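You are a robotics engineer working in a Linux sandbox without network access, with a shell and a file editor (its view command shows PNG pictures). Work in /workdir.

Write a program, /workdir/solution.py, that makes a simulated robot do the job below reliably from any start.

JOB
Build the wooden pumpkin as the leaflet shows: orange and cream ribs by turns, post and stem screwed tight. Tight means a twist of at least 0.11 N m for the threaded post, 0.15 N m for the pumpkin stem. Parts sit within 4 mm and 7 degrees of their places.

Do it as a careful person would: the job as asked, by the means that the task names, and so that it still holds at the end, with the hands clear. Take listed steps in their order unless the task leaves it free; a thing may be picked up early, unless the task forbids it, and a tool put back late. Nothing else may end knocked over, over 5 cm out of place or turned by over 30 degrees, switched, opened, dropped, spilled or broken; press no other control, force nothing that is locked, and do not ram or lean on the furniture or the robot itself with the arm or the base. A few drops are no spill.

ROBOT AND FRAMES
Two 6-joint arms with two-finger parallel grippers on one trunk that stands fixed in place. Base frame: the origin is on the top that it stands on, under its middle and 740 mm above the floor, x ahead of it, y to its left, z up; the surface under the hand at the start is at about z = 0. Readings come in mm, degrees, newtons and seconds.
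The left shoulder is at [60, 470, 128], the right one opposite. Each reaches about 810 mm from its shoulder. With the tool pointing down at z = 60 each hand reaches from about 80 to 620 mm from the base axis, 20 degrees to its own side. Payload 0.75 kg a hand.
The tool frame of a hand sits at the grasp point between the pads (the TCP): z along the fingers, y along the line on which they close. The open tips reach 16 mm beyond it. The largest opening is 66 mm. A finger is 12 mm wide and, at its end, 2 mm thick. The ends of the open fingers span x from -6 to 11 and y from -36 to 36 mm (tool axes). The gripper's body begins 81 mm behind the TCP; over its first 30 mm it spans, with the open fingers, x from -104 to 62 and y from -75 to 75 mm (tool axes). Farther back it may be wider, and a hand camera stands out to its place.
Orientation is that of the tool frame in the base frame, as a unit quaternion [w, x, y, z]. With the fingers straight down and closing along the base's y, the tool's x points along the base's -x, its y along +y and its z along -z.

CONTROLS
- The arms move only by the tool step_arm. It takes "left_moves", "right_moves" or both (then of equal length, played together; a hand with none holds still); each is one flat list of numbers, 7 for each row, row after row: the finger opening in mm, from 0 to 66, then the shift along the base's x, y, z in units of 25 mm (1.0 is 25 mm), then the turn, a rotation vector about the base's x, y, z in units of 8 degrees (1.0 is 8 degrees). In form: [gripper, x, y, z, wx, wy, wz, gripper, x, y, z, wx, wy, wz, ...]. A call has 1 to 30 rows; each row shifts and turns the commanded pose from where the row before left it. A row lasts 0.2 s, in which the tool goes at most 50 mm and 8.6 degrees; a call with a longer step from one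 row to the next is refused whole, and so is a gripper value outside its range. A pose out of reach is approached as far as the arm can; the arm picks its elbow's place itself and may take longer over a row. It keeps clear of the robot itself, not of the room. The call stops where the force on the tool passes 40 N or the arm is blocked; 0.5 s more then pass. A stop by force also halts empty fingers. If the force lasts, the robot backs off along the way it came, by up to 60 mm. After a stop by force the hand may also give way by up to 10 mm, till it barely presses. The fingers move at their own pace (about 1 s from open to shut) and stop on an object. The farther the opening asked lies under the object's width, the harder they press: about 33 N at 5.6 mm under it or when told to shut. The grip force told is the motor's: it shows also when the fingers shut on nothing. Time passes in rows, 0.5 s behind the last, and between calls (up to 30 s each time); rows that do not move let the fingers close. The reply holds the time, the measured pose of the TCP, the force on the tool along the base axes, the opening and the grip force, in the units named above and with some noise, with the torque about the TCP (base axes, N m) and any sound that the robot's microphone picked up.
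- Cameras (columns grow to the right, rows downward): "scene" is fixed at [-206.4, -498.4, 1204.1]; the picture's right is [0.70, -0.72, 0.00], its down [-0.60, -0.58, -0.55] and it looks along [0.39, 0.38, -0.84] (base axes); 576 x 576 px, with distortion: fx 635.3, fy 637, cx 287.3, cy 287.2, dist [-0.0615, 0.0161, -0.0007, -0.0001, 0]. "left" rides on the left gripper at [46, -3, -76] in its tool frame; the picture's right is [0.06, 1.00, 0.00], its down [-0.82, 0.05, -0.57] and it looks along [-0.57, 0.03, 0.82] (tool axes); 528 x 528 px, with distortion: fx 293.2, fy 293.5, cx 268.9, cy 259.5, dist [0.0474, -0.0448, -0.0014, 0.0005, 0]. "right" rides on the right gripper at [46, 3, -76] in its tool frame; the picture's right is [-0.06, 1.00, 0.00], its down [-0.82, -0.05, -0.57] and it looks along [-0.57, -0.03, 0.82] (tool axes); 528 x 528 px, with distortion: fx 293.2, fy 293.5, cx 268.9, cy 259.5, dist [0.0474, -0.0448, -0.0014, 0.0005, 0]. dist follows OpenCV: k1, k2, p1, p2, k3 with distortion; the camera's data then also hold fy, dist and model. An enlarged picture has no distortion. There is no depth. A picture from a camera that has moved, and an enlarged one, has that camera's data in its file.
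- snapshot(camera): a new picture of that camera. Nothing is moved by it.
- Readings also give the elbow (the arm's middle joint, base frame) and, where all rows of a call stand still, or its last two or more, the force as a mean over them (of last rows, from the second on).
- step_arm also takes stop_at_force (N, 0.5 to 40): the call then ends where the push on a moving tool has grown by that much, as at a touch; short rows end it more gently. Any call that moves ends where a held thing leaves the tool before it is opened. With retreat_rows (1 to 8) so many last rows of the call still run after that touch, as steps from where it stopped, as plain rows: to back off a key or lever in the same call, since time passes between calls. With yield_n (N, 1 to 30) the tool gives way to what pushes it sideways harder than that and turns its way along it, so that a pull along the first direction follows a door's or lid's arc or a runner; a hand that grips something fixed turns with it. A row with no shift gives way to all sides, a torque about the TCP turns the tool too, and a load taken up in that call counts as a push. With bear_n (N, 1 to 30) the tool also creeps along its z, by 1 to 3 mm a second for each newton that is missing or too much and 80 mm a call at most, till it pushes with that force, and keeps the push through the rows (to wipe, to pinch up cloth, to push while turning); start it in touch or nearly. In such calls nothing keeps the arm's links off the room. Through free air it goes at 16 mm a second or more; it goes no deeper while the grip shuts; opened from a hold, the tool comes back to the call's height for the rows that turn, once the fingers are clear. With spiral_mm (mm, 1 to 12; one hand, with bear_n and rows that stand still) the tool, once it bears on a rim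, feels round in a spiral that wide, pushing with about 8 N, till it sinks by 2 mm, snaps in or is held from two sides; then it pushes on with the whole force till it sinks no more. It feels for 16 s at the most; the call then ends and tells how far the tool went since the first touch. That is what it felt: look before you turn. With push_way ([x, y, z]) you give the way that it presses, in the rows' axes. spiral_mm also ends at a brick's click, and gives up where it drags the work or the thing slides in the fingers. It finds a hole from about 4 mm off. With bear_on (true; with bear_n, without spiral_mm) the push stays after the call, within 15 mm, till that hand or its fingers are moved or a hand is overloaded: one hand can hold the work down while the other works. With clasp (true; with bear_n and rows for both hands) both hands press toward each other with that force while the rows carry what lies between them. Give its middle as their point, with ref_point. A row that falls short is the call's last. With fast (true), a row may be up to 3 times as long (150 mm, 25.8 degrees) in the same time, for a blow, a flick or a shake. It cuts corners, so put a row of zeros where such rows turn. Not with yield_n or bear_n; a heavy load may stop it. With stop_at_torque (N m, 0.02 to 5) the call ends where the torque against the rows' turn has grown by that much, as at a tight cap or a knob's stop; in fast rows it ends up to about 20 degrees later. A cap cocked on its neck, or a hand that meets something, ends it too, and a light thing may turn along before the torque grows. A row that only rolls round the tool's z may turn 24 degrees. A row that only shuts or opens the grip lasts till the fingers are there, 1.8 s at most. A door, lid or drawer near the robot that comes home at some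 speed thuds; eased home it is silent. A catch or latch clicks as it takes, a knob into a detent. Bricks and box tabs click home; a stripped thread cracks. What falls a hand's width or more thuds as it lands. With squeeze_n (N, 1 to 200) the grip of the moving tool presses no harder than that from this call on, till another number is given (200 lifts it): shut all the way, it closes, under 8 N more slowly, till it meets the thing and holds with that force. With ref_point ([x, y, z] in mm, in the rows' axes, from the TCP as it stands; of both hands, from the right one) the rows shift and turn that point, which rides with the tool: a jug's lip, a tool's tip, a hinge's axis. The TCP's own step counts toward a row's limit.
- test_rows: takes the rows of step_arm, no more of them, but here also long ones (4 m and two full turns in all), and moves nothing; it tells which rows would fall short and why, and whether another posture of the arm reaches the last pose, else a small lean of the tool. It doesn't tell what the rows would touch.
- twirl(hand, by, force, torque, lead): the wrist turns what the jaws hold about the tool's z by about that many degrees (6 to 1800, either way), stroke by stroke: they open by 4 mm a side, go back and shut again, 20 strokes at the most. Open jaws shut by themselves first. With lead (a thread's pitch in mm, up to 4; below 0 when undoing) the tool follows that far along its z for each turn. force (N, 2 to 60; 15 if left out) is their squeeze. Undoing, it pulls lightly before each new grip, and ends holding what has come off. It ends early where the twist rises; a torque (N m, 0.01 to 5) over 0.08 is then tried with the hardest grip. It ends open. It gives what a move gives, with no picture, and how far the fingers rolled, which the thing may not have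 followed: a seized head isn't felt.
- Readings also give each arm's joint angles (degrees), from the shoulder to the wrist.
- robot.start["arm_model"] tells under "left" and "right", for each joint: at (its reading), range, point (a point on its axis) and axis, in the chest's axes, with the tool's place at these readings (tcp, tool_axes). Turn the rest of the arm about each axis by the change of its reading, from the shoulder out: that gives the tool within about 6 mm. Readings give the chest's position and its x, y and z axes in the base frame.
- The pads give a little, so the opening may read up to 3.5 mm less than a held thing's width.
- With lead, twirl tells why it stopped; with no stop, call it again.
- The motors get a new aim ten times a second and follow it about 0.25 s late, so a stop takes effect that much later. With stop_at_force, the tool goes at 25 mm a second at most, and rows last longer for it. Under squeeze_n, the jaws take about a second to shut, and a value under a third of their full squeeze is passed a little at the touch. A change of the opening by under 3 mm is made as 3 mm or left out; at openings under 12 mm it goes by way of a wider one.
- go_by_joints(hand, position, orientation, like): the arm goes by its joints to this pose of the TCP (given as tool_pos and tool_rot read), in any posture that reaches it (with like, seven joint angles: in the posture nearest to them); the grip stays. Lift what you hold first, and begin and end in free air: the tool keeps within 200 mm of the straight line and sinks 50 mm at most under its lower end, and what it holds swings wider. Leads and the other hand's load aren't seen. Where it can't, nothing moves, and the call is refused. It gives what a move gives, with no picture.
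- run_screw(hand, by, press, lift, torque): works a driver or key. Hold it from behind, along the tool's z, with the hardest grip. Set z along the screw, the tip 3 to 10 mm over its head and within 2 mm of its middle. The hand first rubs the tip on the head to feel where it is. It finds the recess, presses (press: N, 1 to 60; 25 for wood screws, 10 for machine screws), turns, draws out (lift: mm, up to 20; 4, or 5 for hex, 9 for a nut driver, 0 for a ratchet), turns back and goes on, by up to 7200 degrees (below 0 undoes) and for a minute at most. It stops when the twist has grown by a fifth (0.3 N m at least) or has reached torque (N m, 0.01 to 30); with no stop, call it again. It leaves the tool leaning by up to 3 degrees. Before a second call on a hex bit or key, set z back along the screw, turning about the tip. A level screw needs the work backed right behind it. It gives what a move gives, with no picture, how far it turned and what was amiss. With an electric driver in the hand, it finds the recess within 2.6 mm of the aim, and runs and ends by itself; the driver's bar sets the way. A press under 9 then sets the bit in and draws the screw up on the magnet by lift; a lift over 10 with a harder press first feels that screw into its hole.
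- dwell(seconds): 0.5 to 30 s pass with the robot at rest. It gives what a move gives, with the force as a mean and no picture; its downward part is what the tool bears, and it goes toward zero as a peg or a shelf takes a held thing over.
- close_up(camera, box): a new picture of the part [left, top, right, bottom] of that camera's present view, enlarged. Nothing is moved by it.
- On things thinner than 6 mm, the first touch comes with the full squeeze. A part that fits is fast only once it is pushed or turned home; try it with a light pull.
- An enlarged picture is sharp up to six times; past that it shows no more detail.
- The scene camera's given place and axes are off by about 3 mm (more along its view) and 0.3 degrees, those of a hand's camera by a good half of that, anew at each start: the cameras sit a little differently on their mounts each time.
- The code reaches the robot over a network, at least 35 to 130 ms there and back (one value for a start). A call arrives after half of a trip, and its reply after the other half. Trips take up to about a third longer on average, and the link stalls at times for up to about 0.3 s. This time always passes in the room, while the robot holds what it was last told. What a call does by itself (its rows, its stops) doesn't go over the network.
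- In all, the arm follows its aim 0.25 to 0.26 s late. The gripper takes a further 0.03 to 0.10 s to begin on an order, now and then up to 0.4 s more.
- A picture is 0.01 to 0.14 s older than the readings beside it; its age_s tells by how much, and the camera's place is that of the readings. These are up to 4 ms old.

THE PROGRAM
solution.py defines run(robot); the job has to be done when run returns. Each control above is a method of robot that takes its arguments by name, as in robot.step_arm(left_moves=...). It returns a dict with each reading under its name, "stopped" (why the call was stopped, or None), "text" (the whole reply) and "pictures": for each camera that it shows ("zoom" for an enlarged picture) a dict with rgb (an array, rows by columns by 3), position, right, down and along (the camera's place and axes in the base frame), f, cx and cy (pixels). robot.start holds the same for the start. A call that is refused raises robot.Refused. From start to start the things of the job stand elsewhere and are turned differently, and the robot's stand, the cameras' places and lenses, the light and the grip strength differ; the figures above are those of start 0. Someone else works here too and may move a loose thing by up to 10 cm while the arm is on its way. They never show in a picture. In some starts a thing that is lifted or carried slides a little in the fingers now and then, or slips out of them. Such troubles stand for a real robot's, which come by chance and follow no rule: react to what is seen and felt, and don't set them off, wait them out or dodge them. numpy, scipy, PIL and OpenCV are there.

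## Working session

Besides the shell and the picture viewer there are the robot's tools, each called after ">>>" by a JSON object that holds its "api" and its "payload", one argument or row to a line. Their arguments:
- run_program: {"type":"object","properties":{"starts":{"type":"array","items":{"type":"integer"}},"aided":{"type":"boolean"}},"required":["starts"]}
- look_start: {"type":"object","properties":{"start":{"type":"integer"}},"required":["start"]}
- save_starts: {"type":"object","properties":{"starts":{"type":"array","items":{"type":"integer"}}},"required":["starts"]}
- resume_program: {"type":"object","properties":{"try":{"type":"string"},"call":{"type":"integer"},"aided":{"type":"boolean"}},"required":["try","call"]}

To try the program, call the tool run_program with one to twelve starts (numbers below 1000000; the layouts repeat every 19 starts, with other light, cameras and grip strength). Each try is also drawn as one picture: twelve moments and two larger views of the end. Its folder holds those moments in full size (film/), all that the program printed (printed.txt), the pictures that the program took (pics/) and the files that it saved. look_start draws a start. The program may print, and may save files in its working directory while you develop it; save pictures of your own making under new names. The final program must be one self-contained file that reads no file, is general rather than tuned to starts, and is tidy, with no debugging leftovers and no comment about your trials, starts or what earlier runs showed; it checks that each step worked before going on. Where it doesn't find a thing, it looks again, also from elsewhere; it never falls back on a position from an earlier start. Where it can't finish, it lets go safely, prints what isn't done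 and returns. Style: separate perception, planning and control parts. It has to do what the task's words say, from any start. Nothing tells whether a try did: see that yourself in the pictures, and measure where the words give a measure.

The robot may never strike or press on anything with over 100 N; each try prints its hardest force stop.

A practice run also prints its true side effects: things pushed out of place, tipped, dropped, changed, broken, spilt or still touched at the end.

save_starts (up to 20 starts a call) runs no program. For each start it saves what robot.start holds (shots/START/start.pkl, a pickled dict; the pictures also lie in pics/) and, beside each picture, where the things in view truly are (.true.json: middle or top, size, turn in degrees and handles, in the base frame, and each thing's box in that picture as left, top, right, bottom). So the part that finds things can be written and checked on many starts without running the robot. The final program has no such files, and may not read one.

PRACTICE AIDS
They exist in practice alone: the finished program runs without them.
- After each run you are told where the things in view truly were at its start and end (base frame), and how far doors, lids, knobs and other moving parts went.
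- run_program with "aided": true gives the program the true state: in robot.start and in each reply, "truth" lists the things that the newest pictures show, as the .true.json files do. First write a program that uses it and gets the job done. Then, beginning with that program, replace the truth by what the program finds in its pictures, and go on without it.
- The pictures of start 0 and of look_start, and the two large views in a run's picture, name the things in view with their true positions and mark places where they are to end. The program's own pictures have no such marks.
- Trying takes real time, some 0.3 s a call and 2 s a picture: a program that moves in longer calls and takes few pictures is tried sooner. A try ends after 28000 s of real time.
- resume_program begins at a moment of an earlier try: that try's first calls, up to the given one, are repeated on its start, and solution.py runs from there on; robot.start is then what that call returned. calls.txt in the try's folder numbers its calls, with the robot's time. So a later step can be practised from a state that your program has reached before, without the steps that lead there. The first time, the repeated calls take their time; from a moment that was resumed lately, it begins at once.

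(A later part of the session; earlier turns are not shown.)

```bash
cd /workdir && cat src/d_vision.py src/k_cell.py
```

```text
# =====================================================================================
# Perception: pictures, and fitting shapes to their edges
# =====================================================================================

class Frame:
    """A pose that rides on a parent frame."""

    def __init__(self, local, parent=None):
        self.local, self.parent = local, parent

    def world(self):
        return self.local if self.parent is None else self.parent.world() @ self.local

    def put(self, place):
        self.local = place if self.parent is None else inverse(self.parent.world()) @ place

    def attach(self, parent):
        place, self.parent = self.world(), parent
        self.put(place)

    def chain(self):
        return [self] + ([] if self.parent is None else self.parent.chain())


class Body:
    """A shape of one material on a frame."""

    def __init__(self, shape, frame, material=None):
        self.shape, self.frame, self.material = shape, frame, material

    def world(self):
        return self.frame.world()


def picture_pose(picture):
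    return pose(squared_up(np.c_[picture["right"], picture["down"], picture["along"]]), picture["position"])


def sample(image, pixels):
    """The values of an image at any array of pixels."""
    count = pixels.size // 2
    grid = np.zeros((count // 64 + 1, 64, 2), np.float32)
    grid.reshape(-1, 2)[:count] = pixels.reshape(-1, 2)
    values = cv2.remap(image, grid, None, cv2.INTER_LINEAR, borderMode=cv2.BORDER_REPLICATE)
    return values.reshape(-1, *image.shape[2:])[:count].reshape(pixels.shape[:-1] + image.shape[2:])


class View:
    """One picture, its lens, and the frame of the camera that took it."""
    GREY = np.array([0.13, -0.06])
    COLOURS = {"table": (0, 0, 0), "paper": (0.35, 0.14, -0.09), "pine": (0, 0.31, -0.36), "cream": (0, 0.25, -0.29),
               "walnut": (-0.35, 0.41, -0.35), "bark": (-0.5, 0.34, -0.42), "orange": (-0.4, 0.69, -0.71),
               "green": (-0.45, 0.03, -0.49)}

    def __init__(self, picture, frame, table_colour=None):
        self.rgb, self.frame = picture["rgb"], frame
        self.size = np.array(self.rgb.shape[1::-1])
        self.focal = np.array([picture["f"], picture.get("fy", picture["f"])], float)
        self.centre = np.array([picture["cx"], picture["cy"]], float)
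        self.distortion = np.array(picture.get("dist", np.zeros(5)), float)
        logs = np.log(cv2.GaussianBlur(self.rgb.astype(np.float32), (0, 0), 0.6) + 10)
        red, green, blue = np.moveaxis(logs, -1, 0)
        self.features = np.dstack([0.35 * red + 0.5 * green + 0.15 * blue, red - green, blue - green])
        self.table_colour = self.find_table_colour() if table_colour is None else table_colour
        self.masks = {}

    def find_table_colour(self):
        """Lightness, redness and blueness of the table top, against which all colours are judged."""
        pixels = self.project(np.mgrid[60:560:10, -560:560:10, 0:1].reshape(3, -1).T)
        colours = sample(self.features, pixels[self.contains(pixels)])
        coolness = colours[:, 2] - colours[:, 1]
        return np.median(colours[coolness >= np.percentile(coolness, 90) - 0.08], 0)

    def mask(self, material):
        """How much each pixel looks like this material, from 0 to 1."""
        if material not in self.masks:
            colour = np.array(self.COLOURS[material])
            hue, depth = unit(colour[1:] - self.GREY), length(colour[1:] - self.GREY)
            scales = np.array([[1 / 0.45, 0, 0], [0, *hue / (0.025 + 0.17 * depth)],
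                               [0, *hue[::-1] * [-1, 1] / (0.027 + 0.05 * depth)]], np.float32)
            apart = (((self.features - (self.table_colour + colour).astype(np.float32)) @ scales.T) ** 2).sum(-1)
            self.masks[material] = 1 / (1 + (apart / 5) ** 3)
        return self.masks[material]

    def eye(self):
        return self.frame.world()[:3, 3]

    def project(self, points, own=np.eye(4)):
        """The pixels of points given in the pose `own`."""
        seen = carry(inverse(self.frame.world()) @ own, points)
        flat = np.clip(seen[..., :2] / np.maximum(seen[..., 2:], 1e-3), -20, 20)
        if self.distortion.any():
            k1, k2, p1, p2, _ = self.distortion
            x, y = flat[..., 0], flat[..., 1]
            r2 = np.minimum(x * x + y * y, 1.7)
            flat = flat * (1 + r2 * (k1 + k2 * r2))[..., None] + np.stack(
                [2 * p1 * x * y + p2 * (r2 + 2 * x * x), p1 * (r2 + 2 * y * y) + 2 * p2 * x * y], -1)
        return flat * self.focal + self.centre

    def contains(self, pixels, border=3):
        return ((pixels >= border) & (pixels <= self.size - 1 - border)).all(-1)

    def scale(self, point):
        """Pixels to the millimetre at a point."""
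        return self.focal[0] / max(carry(inverse(self.frame.world()), point)[2], 1.0)

    def covered(self, bodies=(), balls=()):
        """Which pixels show one of these bodies or balls (x, y, z, radius)."""
        result = np.zeros(self.rgb.shape[:2], np.uint8)
        ahead = inverse(self.frame.world())
        for body in bodies:
            if carry(ahead @ body.world(), body.shape.middle)[2] > body.shape.radius / 2:
                for facet in itertools.chain(*(self.project(group, body.world()) for group in body.shape.facets)):
                    cv2.fillPoly(result, [np.round(facet).astype(np.int32)], 1)
        for *middle, radius in balls:
            if carry(ahead, middle)[2] > 1.2 * radius:
                pixel = np.round(self.project(middle)).astype(int)
                cv2.circle(result, pixel, round(radius * self.scale(middle)), 1, -1)
        return result > 0


class Blockers:
    """The bodies, and the balls (x, y, z, radius) of the arms, that may stand in a camera's way."""

    def __init__(self, bodies=(), balls=np.zeros((0, 4))):
        self.bodies, self.balls = bodies, balls

    def hide(self, points, eye, owner=None, margin=1.0):
        balls = self.balls[length(self.balls[:, :3] - eye) > self.balls[:, 3] + 4]
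        middles, rays = balls[:, :3] - eye, points - eye
        along = np.clip(unit(rays) @ middles.T, 0, length(rays)[:, None])
        apart = (middles ** 2).sum(1) + along * (along - 2 * unit(rays) @ middles.T)
        result = (apart < (balls[:, 3] + margin) ** 2).any(1)
        for body in self.bodies:
            shape, into = body.shape, inverse(body.world())
            grow = -0.6 if body is owner else margin
            starts = carry(into, points)
            ways = carry(into, eye) - starts
            ways = np.where(np.abs(ways) < 1e-6, 1e-6, ways)
            one, other = (shape.low - grow - starts) / ways, (shape.high + grow - starts) / ways
            enter = np.maximum(np.minimum(one, other).max(1), (0 if body is owner else 4 * margin) / length(ways))
            leave = np.minimum(np.maximum(one, other).min(1), 1)
            crossing = np.flatnonzero((enter < leave) & ~result)
            if len(crossing):
                steps = enter[crossing, None] + (leave - enter)[crossing, None] * np.linspace(0.02, 0.98, 24)
                inside = shape.distance(starts[crossing, None] + steps[..., None] * ways[crossing, None]) < grow
                result[crossing] = inside.any(1)
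        return result


def edges_seen(shape, eye):
    """The edge points that face an eye, given in the shape's frame; the ways out across them; the outer ones."""
    toward = unit(eye - shape.points)
    facing_a, facing_b = (shape.normal_a * toward).sum(1), (shape.normal_b * toward).sum(1)
    rim = shape.kinds >= Shape.HOLE
    outer = ~rim & ((facing_a > 0) != (facing_b > 0))
    crease = (shape.kinds == Shape.SHARP) & (np.minimum(facing_a, facing_b) > 0.2)
    index = np.flatnonzero((outer | crease | (rim & (facing_a > 0.15)))
                           & (np.abs((shape.directions * toward).sum(1)) < 0.97))
    outward = shape.normal_b[index] + shape.normal_a[index] * ~rim[index, None]
    across = unit(np.cross(shape.directions[index], toward[index]))
    return index, across * np.where((across * outward).sum(1) < 0, -1, 1)[:, None], outer[index]


class Contour:
    """The edge points of a body that one view should show, and where the picture has them."""
    STEP = 0.5

    def __init__(self, body, view, blockers):
        self.body, self.view = body, view
        shape, own = body.shape, body.world()
        index, across, outer = edges_seen(shape, carry(inverse(own), view.eye()))
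        lifted = shape.points[index] + 1.5 * (shape.kinds[index, None] >= Shape.HOLE) * shape.normal_a[index]
        shown = view.contains(view.project(shape.points[index], own))
        shown[shown] = ~blockers.hide(carry(own, lifted[shown]), view.eye(), owner=body)
        self.index, self.across, self.outer = index[shown], across[shown], outer[shown]
        self.points, self.directions = shape.points[self.index], shape.directions[self.index]
        self.dark, self.rim = shape.kinds[self.index] == Shape.HOLE, shape.kinds[self.index] >= Shape.HOLE
        self.scale = view.scale(carry(own, shape.middle))
        self.tolerance = max(1.3, 0.5 * self.scale, view.focal[0] / 1500)

    def match(self, millimetres):
        """Look across each edge point, this far to either side, for the edge in the picture."""
        view, own = self.view, self.body.world()
        self.reach = reach = np.clip(millimetres * self.scale, 2, 40)
        pixels = view.project(self.points, own)
        ways = unit(view.project(self.points + 0.2 * self.directions, own) - pixels)
        normals = np.c_[ways[:, 1], -ways[:, 0]]
        normals *= np.sign(((view.project(self.points + 0.2 * self.across, own) - pixels) * normals).sum(1))[:, None]
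        offsets = np.arange(-np.ceil(reach) - 2.5, np.ceil(reach) + 2.6, self.STEP)
        lines = pixels[:, None] + offsets[:, None] * normals[:, None]
        profile = sum(sample(view.features, lines + side * ways[:, None]) for side in (-1.2, 0, 1.2)) / 3
        step = profile[:, 7:-3] - profile[:, 3:-7]
        contrast = np.where(self.dark[:, None], np.maximum(step[..., 0], 0), length(step * [1.0, 2.5, 1.5]))
        score = contrast / (contrast + 0.15)
        if self.body.material:
            likeness = sample(view.mask(self.body.material), lines)
            inside, outside = likeness[:, 1:-9], likeness[:, 9:-1]
            score *= np.where(self.rim[:, None], 0.4 + 0.6 * outside,
                              (0.3 + 0.7 * inside) * np.where(self.outer[:, None], 1 - 0.3 * outside, 0.7))
        offsets = offsets[5:-5]
        peak = np.zeros(contrast.shape, bool)
        peak[:, 1:-1] = (contrast[:, 1:-1] >= contrast[:, :-2]) & (contrast[:, 1:-1] > contrast[:, 2:])
        score *= peak & (contrast > 0.05)
        rows, best = np.arange(len(pixels)), np.argmax(score * np.exp(-0.7 * (offsets / reach) ** 2), 1)
        left, middle, right = (contrast[rows, np.clip(best + k, 0, len(offsets) - 1)] for k in (-1, 0, 1))
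        nudge = np.clip(0.5 * (left - right) / np.minimum(left - 2 * middle + right, -1e-6), -0.5, 0.5)
        self.normals, self.strength, self.contrast = normals, score[rows, best], middle
        self.found = pixels + normals * (offsets[best] + self.STEP * nudge)[:, None]

    def misses(self):
        return ((self.found - self.view.project(self.points, self.body.world())) * self.normals).sum(1)

    def hits(self):
        return (np.abs(self.misses()) < self.tolerance) & (self.strength > 0.12) & (self.contrast > 0.15 * self.rim)

    def slopes(self, frames):
        """How the edge points move across their edges, in pixels, as each of the frames shifts and turns."""
        camera, places = self.view.frame.world(), carry(self.body.world(), self.points)
        seen = carry(inverse(camera), places)
        scaled = self.normals * self.view.focal / seen[:, 2:]
        pull = np.c_[scaled, -(scaled * seen[:, :2]).sum(1) / seen[:, 2]] @ camera[:3, :3].T
        result = np.zeros((len(places), len(frames), 6))
        for k, frame in enumerate(frames):
            sign = (frame in self.body.frame.chain()) - (frame in self.view.frame.chain())
            if sign:
                own = frame.world()
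                result[:, k] = sign * TWIST_UNITS * np.c_[pull @ own[:3, :3],
                                                          np.cross(places - own[:3, 3], pull) @ own[:3, :3]]
        return result.reshape(len(places), -1)


class Fit:
    """Moves frames till the bodies' edges lie on the edges in all the views.

    `slacks` tells for each frame that may move how far off it may be, in mm and degrees of its own axes.
    `reach` is how many mm off the edges may be at first.
    """

    def __init__(self, views, bodies, slacks, blockers, reach=6.0):
        self.frames, self.starts = list(slacks), [frame.local for frame in slacks]
        self.changes = np.zeros((len(slacks), 6))
        self.prior = 1 / np.maximum(np.concatenate(list(slacks.values())), 1e-3) ** 2
        reaches = [0.8, 0.8]
        while reaches[0] < reach:
            reaches.insert(0, 1.5 * reaches[0])
        for count, reach in enumerate(reaches):
            if count % 3 == 0:
                contours = [Contour(body, view, blockers) for view in views for body in bodies]
                self.contours = [contour for contour in contours if len(contour.points)]
            for contour in self.contours:
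                contour.match(reach)
            for share in (1.5, 1.0, 0.7):
                self._improve(share)

    def _improve(self, share):
        matrix, vector = np.diag(self.prior), -self.prior * self.changes.ravel()
        for contour in self.contours:
            misses, slopes, limit = contour.misses(), contour.slopes(self.frames), share * contour.reach
            weights = 2 * contour.strength * np.maximum(1 - (misses / limit) ** 2, 0) ** 2 / max(1.0, limit / 2) ** 2
            matrix += slopes.T @ (weights[:, None] * slopes)
            vector += slopes.T @ (weights * misses)
        self.information = matrix
        self.changes += np.linalg.solve(matrix, vector).reshape(-1, 6)
        for frame, start, change in zip(self.frames, self.starts, self.changes):
            frame.local = start @ from_twist(change)

    def support(self, *bodies, view=None, rims=False):
        """The share of some bodies' outlines, or of their holes' rims, that lies on an edge; few points count less."""
        hits = np.concatenate([np.zeros(8)] + [c.hits()[c.rim if rims else c.outer] for c in self.contours
                                               if c.body in bodies and view in (None, c.view)])
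        return hits.mean()


# =====================================================================================
# Control: the two arms among the things
# =====================================================================================

def from_above(ways):
    return ways[:, 2] ** 4


def from_side(ways):
    return length(ways[:, :2])


class Cell:
    """Moves the arms clear of all things and of each other, and takes them where they can see."""
    LOOKOUTS = [(x, y * side) for x, y in ((230, 130), (430, 130), (430, 380), (210, 330)) for side in (1, -1)]

    def __init__(self, robot):
        self.arms = [Arm(robot, side) for side in ("left", "right")]
        self.world = World([arm.chain.shoulder for arm in self.arms])
        self.eyes = Eyes(robot, self.world, self.arms)
        self.parks = {arm: parking_postures(arm.chain, self.eyes.scene.lens.eye()) for arm in self.arms}
        self.random = np.random.default_rng(0)

    def other(self, arm):
        return self.arms[1 - self.arms.index(arm)]

    @staticmethod
    def nearest(arms, point):
        return min(arms, key=lambda arm: length(arm.chain.shoulder[:2] - point[:2]))

    def space(self, arm, others=None):
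        load = carry(arm.in_hand(), arm.part.kind.points) if arm.part else np.zeros((0, 3))
        return Space(arm.chain, arm.gap, self.world.bodies(without=[arm.part]),
                     self.other(arm).balls() if others is None else others, load)

    def go(self, arm, goal):
        """Take an arm to a posture if there is a clear way; say whether there is."""
        arm.fall_in_step()
        if travel_length(goal - arm.joints) < 15:
            return True
        space = self.space(arm)
        path = space.path(arm.joints, goal, self.random)
        if path is not None:
            arm.fix = np.eye(4)
            arm.follow(path, space.clearance(path))
        return path is not None

    def park(self, arm, choice=0):
        """Take an arm up and out to its side; with a load it stays over the table."""
        goals = np.roll(self.parks[arm], -choice, 0)
        if arm.part:
            goals[:, 0] = -15 * arm.chain.outward
        if not any(self.go(arm, goal) for goal in goals):
            raise Trouble(f"the {arm.side} arm finds no clear way")

    def travel(self, arm, goal):
        """Take an arm to a posture. The other one, if it is empty, makes way."""
        other = self.other(arm)
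        if other.part or gaps(arm_balls(arm.chain, goal, arm.gap), other.balls()) > Space.MARGIN:
            if self.go(arm, goal):
                return
        if not other.part:
            self.park(other)
            if self.go(arm, goal):
                return
        raise Trouble(f"the {arm.side} arm finds no clear way")

    def vantages(self, arm, points, near, others=None, facing=None, distances=(180, 230, 300)):
        """Postures from which the arm's camera sees the points, best first.

        They should be `near` a posture, clear of the balls `others`, and look a way that `facing` rates highly.
        """
        target, mount = points.mean(0), arm.calibration.mount
        joints, tools = viewpoints(arm.chain, mount, target, distances, (20, 35, 50, 65, 80))
        room = self.space(arm, others).clearance(joints) if len(joints) else np.zeros(0)
        joints, eyes = joints[room > 25], (tools @ mount)[room > 25, :3, 3]
        blockers = Blockers(self.world.bodies(), self.other(arm).balls())
        shown = np.array([1 - blockers.hide(points, eye).mean() for eye in eyes])
        scores = shown * (230 / length(eyes - target)) ** 0.5
        if facing is not None:
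            scores *= 0.3 + facing(unit(target - eyes))
        return joints[np.argsort(travel_length(joints - near) / 4000 + strain(arm.chain, joints) / 30 - scores)]

    def look_toward(self, arm, points, **wishes):
        """Take an empty hand to its best vantage on some points; say whether it has one."""
        vantages = self.vantages(arm, points, arm.joints, **wishes)
        if len(vantages):
            arm.grip(OPEN)
            self.travel(arm, vantages[0])
        return len(vantages) > 0

    def survey(self):
        """Find the things on the table, and learn how the arms and cameras truly stand."""
        for arm in self.arms:
            self.park(arm)
        self.eyes.note_leaflet()
        self.search_by_scene()
        if self.world.base in self.world.missing:
            raise Trouble("the base is not to be seen")
        for arm in self.arms:
            self.calibrate(arm)
        if not self.eyes.aim_scene():
            raise Trouble("the base is not where it was")
        self.take_stock()

    def calibrate(self, arm, wanted=6):
        """Look at the base in postures that differ much."""
        base = self.world.base
        joints, tools = viewpoints(arm.chain, arm.calibration.mount, base.world()[:3, 3], (240, 290),
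                                   (45, 60, 75), (-60, 0, 60))
        good = (self.space(arm).clearance(joints) > 35) & (arm.chain.room(joints) > 8)
        joints, steepness = joints[good], -(tools @ arm.calibration.mount)[good, 2, 2]
        merits, apart = steepness - length(joints[:, 3:]) / 1000, np.full(len(joints), np.inf)
        arm.calibration.sightings.clear()
        for _ in range(2 * wanted):
            goal = joints[np.argmax(merits)]
            self.travel(arm, goal)
            if self.eyes.sight_base(arm) and len(arm.calibration.sightings) == wanted:
                return self.park(arm)
            merits = apart = np.minimum(apart, length((joints - goal) * [2, 2, 2, 1, 1.5, 0.6]))
        raise Trouble(f"the {arm.side} hand's camera does not show the base")

    def take_stock(self):
        """See that the things on the table are still where they were, and look for those that are not.

        A stray part is too small for the scene camera to tell how it lies, so a hand's camera has to see it too.
        """
        world, eyes = self.world, self.eyes
        for thing in world.standing():
            if thing not in world.missing and not thing.askew and eyes.in_sight(thing):
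                if not eyes.confirm([eyes.scene], thing, [thing.world()]):
                    world.lose(thing)
        strays = [thing for thing in world.missing if thing.kind.grasps]
        self.search_by_scene()
        for part in set(strays) & set(world.standing()):
            world.lose(part)
        self.search_by_hands()
        self.search_by_scene()

    def search_by_scene(self):
        """Look for missing things with the scene camera, and with the arms out of its way in several postures."""
        for choice in range(3):
            if self.world.missing:
                for arm in self.arms:
                    self.park(arm, choice)
                self.eyes.find(self.eyes.scene)

    def search_by_hands(self):
        """Look for missing things from above: where they were last seen, and then all over the table."""
        free = [arm for arm in self.arms if not arm.part]
        for middle in [thing.world()[:2, 3] for thing in self.world.missing] + self.LOOKOUTS:
            if self.world.missing and free:
                arm = self.nearest(free, middle)
                for joints in self.lookouts(arm, middle)[:1]:
                    arm.grip(OPEN)
                    self.travel(arm, joints)
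                    self.eyes.find(self.eyes.cameras[arm], (middle, (190, 190)))

    def lookouts(self, arm, middle):
        """Good postures, in a chance order, for looking at a part of the table along with the scene camera."""
        spots, eye = ground_spots(middle, (60, 60), 30) + 50 * UP, self.eyes.scene.lens.eye()
        joints = self.vantages(arm, spots, arm.joints, distances=(300, 360),
                               facing=lambda ways: length(np.cross(ways, unit(spots[0] - eye))) * -ways[:, 2])
        hidden = [Blockers(balls=arm_balls(arm.chain, posture, OPEN)).hide(spots, eye).mean() for posture in joints]
        return joints[np.argsort(hidden + np.arange(len(joints)) / 60 + 0.15 * self.random.random(len(joints)))]
```

```bash
cd /workdir && cat src/l_hands.py
```

```text
# =====================================================================================
# Planning: which hands take a part to its place, and how they hold it
# =====================================================================================

Leg = namedtuple("Leg", "cost arm grasp")
LIFT, HOVER = 30.0, 16.0


def pick_place(part):
    """Where to take a part. A flat one is leant toward its holder's middle, so that the holder does not hang on it."""
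    if part.kind.threaded or part.holder is None or part.frame.parent is not part.holder.frame:
        return part.world()
    pivot = shift(z=-part.kind.depth / 2)
    return part.world() @ pivot @ turn(x=2.0 * np.sign(part.home[1, 3])) @ inverse(pivot)


class Planner:
    """Chooses arms and grasps. A route is the legs that a part passes through, from hand to hand."""
    HAND_OVER_COST, RETRY_COST = 8.0, 1.5

    def __init__(self, world, arms, random):
        self.world, self.arms, self.random, self.tries = world, arms, random, Counter()

    def note_try(self, part, leg):
        self.tries[part, leg.arm, id(leg.grasp)] += 1

    def price(self, part, arm, grasp):
        """The cost of a grasp. It grows with each try, so that another one gets its turn."""
        return grasp.cost + self.RETRY_COST * self.tries[part, arm, id(grasp)]

    def best_hold(self, arm, part, grasp, places, rise):
        """The best way for an arm to hold a part by a grasp at one of the places, if there is any."""
        return clear_hold(holds(arm.chain, part.kind, [grasp], places, rise)[0], arm.chain,
                          self.world.bodies(without=[part]))

    def hold(self, arm, part, grasp, places, rise):
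        hold = self.best_hold(arm, part, grasp, places, rise)
        if hold is None:
            raise Trouble(f"the {arm.side} hand has no room to hold the {part.name}")
        return hold

    def legs(self, part, grasps, places, rise):
        """The arms and grasps that hold a part at one of the places, best first."""
        bodies = self.world.bodies(without=[part])
        found = [(arm, clear_hold(choices, arm.chain, bodies))
                 for arm in self.arms for choices in holds(arm.chain, part.kind, grasps, places, rise)]
        return sorted((Leg(hold.cost + self.price(part, arm, hold.grasp), arm, hold.grasp)
                       for arm, hold in found if hold), key=first)

    def direct(self, part, places):
        """The best arm and grasp that take a part from where it is to one of the places."""
        kind, bodies, options = part.kind, self.world.bodies(without=[part]), []
        for arm in self.arms:
            picks = holds(arm.chain, kind, kind.firm_grasps, [pick_place(part)], LIFT)
            puts = holds(arm.chain, kind, kind.firm_grasps, places, kind.depth + HOVER)
            options += [(self.price(part, arm, grasp) + pick[0].cost + put[0].cost, arm, grasp, pick, put)
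                        for grasp, pick, put in zip(kind.firm_grasps, picks, puts) if pick and put]
        best = Leg(np.inf, None, None)
        for least, arm, grasp, *ends in sorted(options, key=first):
            if least < best.cost:
                ends = [clear_hold(choices, arm.chain, bodies) for choices in ends]
                if all(ends):
                    cost = self.price(part, arm, grasp) + ends[0].cost + ends[1].cost
                    best = min(best, Leg(cost, arm, grasp), key=first)
        return best

    def meeting(self, part, giver, taker):
        """The taker's grasp and both arms' postures for passing a part from one leg to the next, if that can be."""
        bodies = self.world.bodies(without=[part])
        spaces = [Space(leg.arm.chain, opening_for(leg.grasp), bodies, ()) for leg in (giver, taker)]
        grasps = (taker.grasp._replace(place=spin @ taker.grasp.place) for spin in part.kind.turns[::3])
        for taken in (grasp for grasp in grasps if leave_room(giver.grasp, grasp)):
            for postures in meetings(giver.arm.chain, giver.grasp, taker.arm.chain, taken, self.random):
                balls = [arm_balls(space.chain, joints[0], space.opening) for space, joints in zip(spaces, postures)]
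                limbs = len(UPPER_ARM) + len(FOREARM)
                if (min(gaps(balls[0][:limbs], balls[1]), gaps(balls[0], balls[1][:limbs])) > Space.MARGIN
                        and all(space.clearance(joints).min() > 30 for space, joints in zip(spaces, postures))):
                    return taken, *postures
        return None

    def route(self, part, places, holder):
        """The best route for a part to one of the places, from where it is or from the arm that holds it; or None."""
        kind, rise = part.kind, part.kind.depth + HOVER
        if holder:
            hold = self.best_hold(holder, part, holder.held_grasp(), places, rise)
            direct = Leg(hold.cost if hold and hold.grasp.firm else np.inf, holder, holder.held_grasp())
        else:
            direct = self.direct(part, places)
        if direct.cost < self.HAND_OVER_COST:
            return [direct]
        picks = [direct._replace(cost=0.0)] if holder else self.legs(part, kind.grasps, [pick_place(part)], LIFT)[:50]
        puts = self.legs(part, kind.firm_grasps, places, rise)[:50]
        vias = [Leg(grasp.cost / 4, arm, grasp) for arm in self.arms
                for grasp in kind.firm_grasps[::1 + len(kind.firm_grasps) // 60]]
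        order, reached = itertools.count(), set()
        queue = sorted((leg.cost, next(order), [leg]) for leg in [direct, *picks] if leg.cost < np.inf)
        while queue:
            cost, _, route = heapq.heappop(queue)
            last = route[-1]
            if id(last) in reached or len(route) > 1 and not self.meeting(part, *route[-2:]):
                continue
            if any(last is leg for leg in [direct, *puts]):
                return route
            reached.add(id(last))
            for leg in (leg for leg in vias + puts if leg.arm is not last.arm):
                heapq.heappush(queue, (cost + leg.cost + self.HAND_OVER_COST, next(order), [*route, leg]))
        return None


# =====================================================================================
# Control: picking a part up and putting it in its place
# =====================================================================================

def mouth(part, onto, seat):
    """Where a part's tip is as it begins to go in."""
    return carry(onto.world() @ seat, part.kind.tip) + part.kind.depth * UP


class Hands(Cell):
    """Handles one part at a time. A seat is a part's pose in the frame of the thing that takes it."""
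    STROKE, FULL_TWIST = 160.0, 0.21
    NUDGES = (0, 0), (0, 0), (0, 0), (0, 1.3), (0, -1.3), (1.3, 0), (-1.3, 0)

    def __init__(self, robot):
        super().__init__(robot)
        self.planner = Planner(self.world, self.arms, self.random)

    def inspect(self, arm, part, near):
        """Go and look at a part with the arm's camera."""
        for joints in self.vantages(arm, thinned(part.points(), 30), near)[:2]:
            self.travel(arm, joints)
            if self.eyes.look_at(arm, part):
                return
        self.miss(part)

    def miss(self, part):
        """Give a part up for lost, unless it is the crown and the stem pins it down."""
        if part is not self.world.crown or self.world.stem not in self.world.mounted:
            self.world.lose(part)
        raise Trouble(f"the {part.name} is not where it was")

    def close_in(self, arm, tool, floor):
        """Bring the open fingers straight on to a pose of the tool. If they are to end at the floor, feel for it."""
        low = carry(tool, FINGERTIP_CORNERS)[:, 2].min() < floor + 2.5 and tilt(tool) > 120
        goal = tool @ shift(z=-3 * low)
        arm.settle(tool @ BACK_OFF, within=2.0)
        arm.slide(goal @ shift(z=-6))
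        arm.glide(goal[:3, 3])
        if low:
            arm.touch_down()

    def reach_for(self, arm, part, grasp):
        """Bring the open fingers round a part."""
        self.inspect(arm, part, self.planner.hold(arm, part, grasp, [pick_place(part)], LIFT).joints[1])
        hold = self.planner.hold(arm, part, grasp, [pick_place(part)], LIFT)
        tool = inverse(pick_place(part)) @ hold.place @ grasp.place
        arm.grip(opening_for(grasp))
        self.travel(arm, hold.joints[1])
        if not self.eyes.look_at(arm, part):
            self.miss(part)
        self.close_in(arm, pick_place(part) @ tool, carry(part.world(), part.body.shape.points)[:, 2].min())

    def pick(self, part, leg):
        """Take a part and lift it. Where its holder comes along, set both down again."""
        arm, holder = leg.arm, self.world.carrier(part)
        self.planner.note_try(part, leg)
        self.reach_for(arm, part, leg.grasp)
        arm.take(part, leg.grasp)
        start = arm.tool.world()
        arm.glide(start[:3, 3] + 18 * UP, within=3.0, free=False)
        arm.slide(shift(z=LIFT - 18) @ arm.tool.world())
        if holder is part.holder and self.eyes.has_risen(arm, holder, LIFT):
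            arm.slide(shift(z=6) @ start)
            arm.glide(start[:3, 3], within=1.5, free=False)
            self.release(arm, holder.frame)
            raise Trouble(f"the {part.name} sticks in the {holder.name}")

    def hand_over(self, part, leg):
        """Pass a part from the hand that holds it to the other one."""
        giver, taker = self.other(leg.arm), leg.arm
        meeting = self.planner.meeting(part, Leg(0.0, giver, giver.held_grasp()), leg)
        if meeting is None:
            raise Trouble(f"the hands can't meet at the {part.name}")
        grasp, giving, taking = meeting
        self.travel(giver, giving[0])
        taker.grip(opening_for(grasp))
        self.travel(taker, taking[1])
        for back in (BACK_OFF, shift(z=-30)):
            fit = self.eyes.gauge(part, part, carry(part.world(), grasp.place[:3, 3]))
            if fit.support(part.body) < 0.45:
                raise Trouble(f"the {part.name} does not show in the {giver.side} hand")
            taker.settle(part.world() @ grasp.place @ back, within=1.5)
        taker.slide(part.world() @ grasp.place @ shift(z=-6))
        taker.glide(carry(part.world(), grasp.place[:3, 3]))
        taker.take(part, grasp)
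        giver.let_go()
        giver.slide(giver.tool.world() @ BACK_OFF @ BACK_OFF)

    def fetch(self, part, places):
        """Get a part into a hand that can take it to one of the places. Gives that arm."""
        if self.world.carrier(part) in self.world.missing:
            raise Trouble(f"the {part.name} is not to be seen")
        holder = self.eyes.holder(part)
        route = self.planner.route(part, places, holder)
        if route is None:
            if not holder:
                self.world.lose(part)
            raise Trouble(f"no hand can take the {part.name} to its place")
        if not holder:
            self.pick(part, route[0])
        for leg in route[1:]:
            self.hand_over(part, leg)
        return route[-1].arm

    def watch(self, arm, target, line):
        """Take the other arm to where it sees the lower end of the held part from the side, at best along a line."""
        watcher, part = self.other(arm), arm.part
        points = part.points()
        points = np.r_[thinned(points[points[:, 2] < points[:, 2].min() + 35], 20), target + 6 * np.eye(3)]
        swept = np.r_[arm.balls(), arm.balls() - [0, 0, 40, 0], arm.balls() + [0, 0, 40, 0]]
        self.look_toward(watcher, points, others=swept,
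                         facing=lambda ways: 0.6 * np.abs(ways @ line) + 0.4 * from_side(ways))

    def offset(self, part, onto, seat):
        """Where the part's tip is from the mouth of its place."""
        return carry(part.world(), part.kind.tip) - mouth(part, onto, seat)

    def aim(self, arm, onto, seat, gap):
        """Bring the held part's tip right over its place, `gap` above it, by the joints' readings."""
        kind = arm.part.kind
        arm.settle(shift(z=kind.depth + gap) @ onto.world() @ seat @ inverse(arm.in_hand()),
                   carry(arm.in_hand(), kind.tip))

    def gauge(self, part, onto, seat, loose=()):
        """Measure a part against its place. Tells how well the part shows, up to 1."""
        fit = self.eyes.gauge(part, onto, mouth(part, onto, seat), loose)
        carrier = self.world.carrier(onto)
        if fit.support(*(thing.body for thing in self.world.group(carrier) if thing is not part)) < 0.4:
            self.eyes.undo(fit)
            raise Trouble(f"the {carrier.name} is not where it was")
        return fit.support(part.body)

    def align(self, arm, onto, seat, gap, within):
        """Aim till the cameras confirm it."""
        part = arm.part
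        for _ in range(4):
            if self.gauge(part, onto, seat) < 0.45:
                raise Trouble(f"the {part.name} does not show in the {arm.side} hand")
            offset = self.offset(part, onto, seat)
            turned = to_twist(part.world() @ inverse(onto.world() @ seat))[3:]
            if length(offset[:2]) < within and abs(offset[2] - gap) < max(1.5, gap / 3) and np.abs(turned).max() < 1.2:
                return
            self.aim(arm, onto, seat, gap)

    def hover(self, arm, onto, seats):
        """Bring the held part over one of the seats. Gives that seat."""
        part, kind = arm.part, arm.part.kind
        places = [onto.world() @ seat for seat in seats]
        hold = self.planner.hold(arm, part, arm.held_grasp(), places, kind.depth + HOVER)
        seat = inverse(onto.world()) @ hold.place
        self.travel(arm, hold.joints[2])
        self.watch(arm, mouth(part, onto, seat), arm.tool.world()[:3, 1])
        self.align(arm, onto, seat, HOVER, within=2.0)
        return seat

    def press_in(self, arm, onto, seat):
        """Lower the held part, steering its tip, till it stops; tell how deep it has gone."""
        part = arm.part
        tip = carry(arm.in_hand(), part.kind.tip)
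        for _ in range(50):
            x, y, gap = self.offset(part, onto, seat)
            if gap < -part.kind.depth - 2:
                break
            if gap < -2.5:
                arm.creep((0, 0, -3), tip)
            elif gap > 1 and np.hypot(x, y) > 0.9 + 0.3 * max(gap - 3, 0):
                arm.creep((-x, -y, np.clip(3 - gap, -2, 1)), tip, free=gap > 2)
            else:
                arm.creep((-x, -y, -2), tip)
            if arm.overtravel() > (5 if gap > -3 else 7):
                break
        return -self.offset(part, onto, seat)[2]

    def insert(self, arm, onto, seat):
        """Put the held part in. Where it meets a rim, look from another side; then try a little to each side."""
        part, depth, target = arm.part, arm.part.kind.entry, mouth(arm.part, onto, seat)
        for count, nudge in enumerate(self.NUDGES):
            arm.ease()
            self.aim(arm, onto, seat, 5)
            if count in (1, 2):
                self.watch(arm, target, unit(np.cross(target - self.other(arm).eye.world()[:3, 3], UP)))
            self.gauge(part, onto, seat)
            if self.press_in(arm, onto, seat @ shift(*nudge)) > depth - 2:
                self.gauge(part, onto, seat)
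                if -self.offset(part, onto, seat)[2] > depth - 2:
                    return
        raise Trouble(f"the {part.name} does not go in")

    def release(self, arm, frame):
        """Leave the held part on a frame, or on the table."""
        arm.ease()
        arm.part.frame.attach(frame)
        arm.let_go()
        arm.slide(arm.tool.world() @ BACK_OFF)

    def off_seat(self, part, onto, seat):
        """How far the cameras show a part to be from a seat, in mm and degrees."""
        part.frame.parent, part.frame.local = onto.frame, seat
        if self.gauge(part, onto, seat, loose=[part]) < 0.45:
            self.miss(part)
        return to_twist(inverse(seat) @ part.frame.local)

    def check_seated(self, part, onto, seat):
        off = self.off_seat(part, onto, seat)
        if length(off[:2]) > 5 or abs(off[2]) > 2.8 or length(off[3:5]) > 5.5:
            self.world.unmount(part)
            raise Trouble(f"the {part.name} does not sit right")

    def mount(self, part, onto, seats):
        """Put a part in one of the seats; a screw only as far as it goes without turning."""
        arm = self.fetch(part, [onto.world() @ seat for seat in seats])
        seat = self.hover(arm, onto, seats)
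        self.insert(arm, onto, seat)
        self.release(arm, onto.frame)
        self.check_seated(part, onto, shift(z=part.kind.depth - part.kind.entry) @ seat)
        self.world.mounted[part] = seat

    def reach_down(self, part):
        """Bring a hand upright round a part, with room to turn. Gives the arm and its grasp."""
        legs = self.planner.legs(part, [grasp for grasp in part.kind.grasps if grasp.cost == 0], [part.world()], LIFT)
        if not legs:
            raise Trouble(f"no hand reaches the {part.name} from above")
        _, arm, grasp = legs[0]
        if gaps(self.other(arm).balls(), np.array([[*carry(part.world(), grasp.place[:3, 3]) + 130 * UP, 130]])) < 0:
            self.park(self.other(arm))
        self.reach_for(arm, part, grasp)
        return arm, grasp

    def stroke(self, arm, friction):
        """Turn the gripped part till the wrist is at its end; once it turns hard, only a little further.

        Gives the highest twist that the part has borne, and whether it turned hard.
        """
        twists, end, hard = [0.0], self.STROKE, False
        while arm.command[5] < end and np.mean(twists[-2:]) < self.FULL_TWIST:
            step = 4 if hard or len(twists) < 4 or max(twists[-2:]) > 0.08 else 20
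            try:
                twists.append(arm.roll(min(arm.command[5] + step, end), step=8) - friction)
            except Stop:
                hard = True
                break
            if np.mean(twists[-2:]) > 0.1:
                end, hard = min(end, arm.command[5] + 16), True
        return np.convolve(twists, [0.5, 0.5]).max(), hard

    def screw_down(self, part, onto):
        """Turn a mounted part till it bears the full twist, or the fingers keep slipping, or the base turns along.

        Gives the highest twist that it has borne.
        """
        seat, borne, hard_strokes = self.world.mounted[part], 0.0, 0
        arm, grasp = self.reach_down(part)
        arm.roll(-self.STROKE)
        friction = np.mean([arm.roll(arm.command[5] + 4) for _ in range(8)][1:])
        base, hard = self.world.base.world(), False
        for _ in range(12):
            arm.roll(-40 + 9 * hard_strokes if hard else -self.STROKE)
            self.gauge(part, onto, seat)
            if abs(to_twist(inverse(base) @ self.world.base.world())[5]) > 6:
                break
            tool = upright(onto.world() @ seat) @ grasp.place
            tool[:2, 3] = carry(part.world(), grasp.place[:3, 3])[:2]
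            arm.settle(tool @ turn(z=bearing((inverse(tool) @ arm.tool.world())[:3, 0])), within=0.7)
            arm.grip(0.0)
            arm.creep((0, 0, -3))
            twist, hard = self.stroke(arm, friction)
            borne, hard_strokes = max(borne, twist), hard_strokes + 1 if hard else 0
            arm.ease()
            arm.grip(opening_for(grasp))
            if borne >= self.FULL_TWIST or hard_strokes == 4:
                break
        arm.slide(arm.tool.world() @ BACK_OFF)
        self.look_toward(arm, thinned(part.points(), 30), facing=from_side)
        if borne < 0.1 or self.off_seat(part, onto, seat)[2] > 2.5:
            raise Trouble(f"the {part.name} does not screw down")
        return borne

    def swivel(self, part, by):
        """Turn a mounted part by some degrees about its upright axis."""
        arm, grasp = self.reach_down(part)
        arm.grip(0.0)
        goal = arm.read[5] - by
        for _ in range(3):
            arm.roll(arm.command[5] + goal - arm.read[5], step=4)
        arm.grip(opening_for(grasp))
        arm.slide(arm.tool.world() @ BACK_OFF)

    def withdraw(self, arm):
        """Take a hand off whatever it was at."""
        slipped = arm.part and not arm.holding()
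        if slipped:
            self.world.lose(arm.part)
            arm.part = None
        arm.ease()
        if not arm.part and arm.opening < arm.gap + 1 < OPEN - 3:
            arm.grip(min(OPEN, arm.gap + 20))
        if slipped or self.space(arm).clearance(arm.joints)[0] < 12:
            arm.slide(shift(z=LIFT) @ arm.tool.world() if arm.part else arm.tool.world() @ BACK_OFF)

    def put_back(self, arm):
        """Return the held part to its holder."""
        part = arm.part
        self.insert(arm, part.holder, self.hover(arm, part.holder, [part.home]))
        self.release(arm, part.holder.frame)

    def set_down(self, arm):
        """Lower the held part on to a free spot of the table and let it go."""
        part, spots = arm.part, ground_spots(*Eyes.TABLE, 60)
        for body in self.world.bodies(without=[part]):
            spots = spots[body.shape.distance(carry(inverse(body.world()), spots)) > part.body.shape.radius]
        rest = pose(part.world()[:3, :3], (part.world()[2, 3] - part.points()[:, 2].min() + 3) * UP)
        hold = self.planner.hold(arm, part, arm.held_grasp(),
                                 [shift(*spot) @ turned for spot in spots for turned in spun(rest, 90)], LIFT)
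        self.travel(arm, hold.joints[2])
        arm.slide(hold.place @ hold.grasp.place)
        self.release(arm, None)
```

```bash
cd /workdir && cat src/m_job.py src/z_run.py; cat p3.py; cat x14.py; cat mk.sh
```

```text
# =====================================================================================
# The job
# =====================================================================================

RIB_SEATS = [turn(z=45 * slot) @ shift(SLOT_RADIUS) for slot in range(8)]
LEAF_SEATS = [turn(z=180 * slot) @ shift(LEAF_RADIUS, 0, CROWN_HEIGHT) for slot in range(2)]
STEM_SEAT = shift(z=CROWN_SEAT + CROWN_HEIGHT)


def same_place(one, other):
    return length(one[:3, 3] - other[:3, 3]) < 5


class Job(Hands):
    """The leaflet's steps. Each goes on from the state that it finds, so it can be tried again."""
    TRIES = 7
    CROWN_LEAD, CROWN_AIM, CROWN_TOLERANCE = 2.0, 2.7, 5.0

    def __init__(self, robot):
        super().__init__(robot)
        self.shares, self.doubts = {}, []

    def steps(self):
        ribs = sorted(self.world.ribs, key=lambda rib: rib.material != "orange")
        return [("finding the parts", self.survey), ("the post", self.fit_post),
                *((f"{rib.name} {count % 4 + 1}", partial(self.fit_rib, rib)) for count, rib in enumerate(ribs)),
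                ("the crown", self.fit_crown), ("the stem", self.fit_stem), ("lining up the crown", self.line_up_crown),
                *((f"leaf {count + 1}", partial(self.fit_leaf, leaf)) for count, leaf in enumerate(self.world.leaves)),
                ("the last look", self.review)]

    def tighten(self, part, onto, twist):
        borne = self.screw_down(part, onto)
        if borne < twist:
            self.doubts.append(f"the {part.name} may not be tight: it was felt to bear only {borne:.2f} N m")

    def fit_post(self):
        world = self.world
        if world.post not in world.mounted:
            self.mount(world.post, world.base, [np.eye(4)])
        self.tighten(world.post, world.base, POST_TWIST)

    def share_seats(self):
        """Give each rib the seat that is easiest to reach, the colours by turns."""
        world = self.world

        def cost(rib, seat):
            if rib in world.mounted:
                return 0 if same_place(seat, world.mounted[rib]) else 1000
            return min(self.planner.direct(rib, [world.base.world() @ seat]).cost, 100)

        costs = np.array([[cost(rib, seat) for seat in RIB_SEATS] for rib in world.ribs])
        orange = np.array([rib.material == "orange" for rib in world.ribs])
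        options = [costs + 10000 * (orange[:, None] != (np.arange(8) % 2 == parity)) for parity in (0, 1)]
        best = min(options, key=lambda option: option[linear_sum_assignment(option)].sum())
        return {rib: RIB_SEATS[slot] for rib, slot in zip(world.ribs, linear_sum_assignment(best)[1])}

    def fit_rib(self, rib):
        self.shares = self.shares or self.share_seats()
        self.mount(rib, self.world.base, [self.shares[rib]])

    def fit_crown(self):
        """Set the crown with its slots in line with the two orange ribs over which the leaves are easier to put.

        It is set a little ahead, since the stem drags it along.
        """
        world = self.world

        def cost(seat):
            places = [world.base.world() @ seat @ leaf_seat for leaf_seat in LEAF_SEATS]
            return sum(min(self.planner.direct(world.leaves[0], [place]).cost, 20) for place in places)

        orange = self.orange_bearing() + self.CROWN_LEAD
        best = min((turn(z=orange + quarter) @ shift(z=CROWN_SEAT) for quarter in (0, 90)), key=cost)
        self.mount(world.crown, world.post, spun(inverse(upright(world.post.frame.local, 0)) @ best, 180))

    def orange_bearing(self):
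        """Where on the base one of the orange ribs stands."""
        return bearing(next(self.world.mounted[rib] for rib in self.world.ribs if rib.material == "orange")[:3, 3])

    def crown_bearing(self):
        """How many degrees the cameras show the crown's slots to be out of line with the orange ribs."""
        world, points = self.world, thinned(self.world.crown.points(), 30)
        arm = min(self.arms, key=lambda arm: length(arm.tool.world()[:3, 3] - points[0]))
        self.look_toward(arm, points, facing=from_above)
        self.gauge(world.crown, world.post, world.mounted[world.crown], loose=[world.crown])
        world.mounted[world.crown] = shift(z=CROWN_SEAT) @ turn(z=bearing(world.crown.frame.local[:3, 0]))
        return wrap(bearing((inverse(world.base.world()) @ world.crown.world())[:3, 0]) - self.orange_bearing(), 90)

    def line_up_crown(self, lead=0.0):
        """Turn the crown where it is out of line. Once it is clamped the post turns with it, so no more than needed."""
        off = self.crown_bearing() - lead
        for _ in range(3):
            if abs(off) > self.CROWN_AIM:
                self.swivel(self.world.crown, np.sign(off) - off)
                off = self.crown_bearing() - lead
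        if abs(off) > self.CROWN_TOLERANCE:
            raise Trouble("the crown does not stay in line with the orange ribs")

    def fit_stem(self):
        world = self.world
        if world.stem not in world.mounted:
            self.mount(world.stem, world.post, [STEM_SEAT])
        self.line_up_crown(self.CROWN_LEAD)
        self.tighten(world.stem, world.post, STEM_TWIST)

    def fit_leaf(self, leaf):
        world = self.world
        taken = [world.mounted[other] for other in world.leaves if other in world.mounted]
        free = [seat for seat in LEAF_SEATS if not any(same_place(seat, other) for other in taken)]
        self.mount(leaf, world.crown, free)

    def review(self):
        """Take the hands away and see that every part is still in its place. A leaf that has come out is put back."""
        world = self.world
        for leaf in world.leaves:
            if leaf not in world.mounted:
                self.fit_leaf(leaf)
        for arm in self.arms:
            self.park(arm)
        if not self.eyes.confirm([self.eyes.scene], world.base, [world.base.world()]):
            raise Trouble("the pumpkin does not show as it was built")
        for part in self.eyes.absent(world.base):
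            if part in world.leaves:
                world.lose(part)
            raise Trouble(f"the {part.name} is no longer in its place")

    def recover(self):
        """Take the hands away and find out how things stand."""
        self.shares = {}
        for action in (self.withdraw, self.park):
            for arm in self.arms:
                succeeds(action, arm)
        succeeds(self.take_stock)

    def persist(self, step):
        """Do a step, starting over where it goes wrong; say whether it got done."""
        for _ in range(self.TRIES):
            if succeeds(step):
                return True
            self.recover()
        return False

    def give_up(self):
        """Let go safely of what is held, and take the hands away."""
        for arm in self.arms:
            if arm.part and arm.part.holder and not succeeds(self.put_back, arm):
                succeeds(self.withdraw, arm)
            if arm.part:
                succeeds(self.set_down, arm)
            succeeds(self.park, arm)


def succeeds(action, *arguments):
    """Whether an action runs to its end. One that finds no solution for its numbers has failed like any other."""
    try:
        action(*arguments)
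    except (Trouble, ValueError, LookupError, cv2.error) as trouble:
        print(f"Trouble: {trouble}.")
        return False
    return True


def run(robot):
    job = Job(robot)
    steps = job.steps()
    while steps and job.persist(steps[0][1]):
        steps.pop(0)
    if steps:
        job.give_up()
        print("Not done: " + ", ".join(name for name, _ in steps) + ".")
    else:
        print("The pumpkin is built.")
    for doubt in job.doubts:
        print(f"Doubt: {doubt}.")
exec(open('p1.py').read().split("if __name__")[0])
_s=say; exec(open('dbg.py').read().split("def dump")[1].split("_creep=")[0].join(["def dump",""]))
import pickle as _pickle
class Spy:
    def __init__(s,r): pass
def ck(run,name):
    return load(Job,None,int(run.split('start')[1])%19,f'runs/{run}/{name}.pkl')
def limit(w,arm,part,g,joints):
    balls=arm_balls(arm.chain,joints,opening_for(g))[len(UPPER_ARM):]; res=[]
    for t in w.things:
        if t is part or w.carrier(t) in w.missing: continue
        d=t.body.shape.distance(carry(inverse(t.world()),balls[:,:3]))-balls[:,3]; res.append((float(d.min().round(1)),t.name,carry(inverse(arm.chain.tool(joints)),balls[d.argmin(),:3]).round().tolist()))
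    return sorted(res,key=first)[:2]
if __name__=='__main__':
    c=ck('038_start5','s06'); w=c.world
    for r in w.ribs:
        if r in w.mounted: continue
        print(r.name,r.holder.name,round(bearing((w.base.world()@c.shares[r])[:3,0])),[round(float(c.planner.direct(r,[w.base.world()@s]).cost),1) for s in RIB_SEATS])
    print([round(bearing((w.base.world()@s)[:3,0])) for s in RIB_SEATS],[ (r.name,round(bearing(r.world()[:3,0]))) for r in w.mounted])
    r=[r for r in w.ribs if r not in w.mounted][0]; k=r.kind
    for arm in c.arms:
        picks=holds(arm.chain,k,k.grasps,[r.world()],LIFT); puts=holds(arm.chain,k,k.grasps,[w.base.world()@c.shares[r]],32)
        for g,a,b in zip(k.grasps,picks,puts):
            if a and b: print(arm.side,g.place[:3,3],round(180-tilt(g.place)),round(a[0].cost,1),round(b[0].cost,1),limit(w,arm,r,g,a[0].joints[0])[:1],limit(w,arm,r,g,b[0].joints[0]))
trace(Hands,'hand_over','swivel','withdraw')
trace(Job,'recover','take_stock')
def run(robot):
    job=Job(Spy(robot)); steps=job.steps(); _D.save=False
    _D.chance=0.35; _D.rng=np.random.default_rng(int(abs(robot.start['right_ft_force'][1])*1000+abs(robot.start['left_tool_pos'][0])*10+abs(robot.start['left_tool_pos'][1])*77))
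    try:
        while steps and job.persist(steps[0][1]):
            dump(job,"s%02d"%(16-len(steps))); steps.pop(0); _D.save=True
        if steps: job.give_up(); print("NOT DONE: "+", ".join(n for n,_ in steps))
        else: print("BUILT")
    except Exception: print(_tb.format_exc()[-1200:])
    print(job.doubts)
#!/bin/bash
# build an experiment: library files + script
cat "$@" > /workdir/solution.py
```

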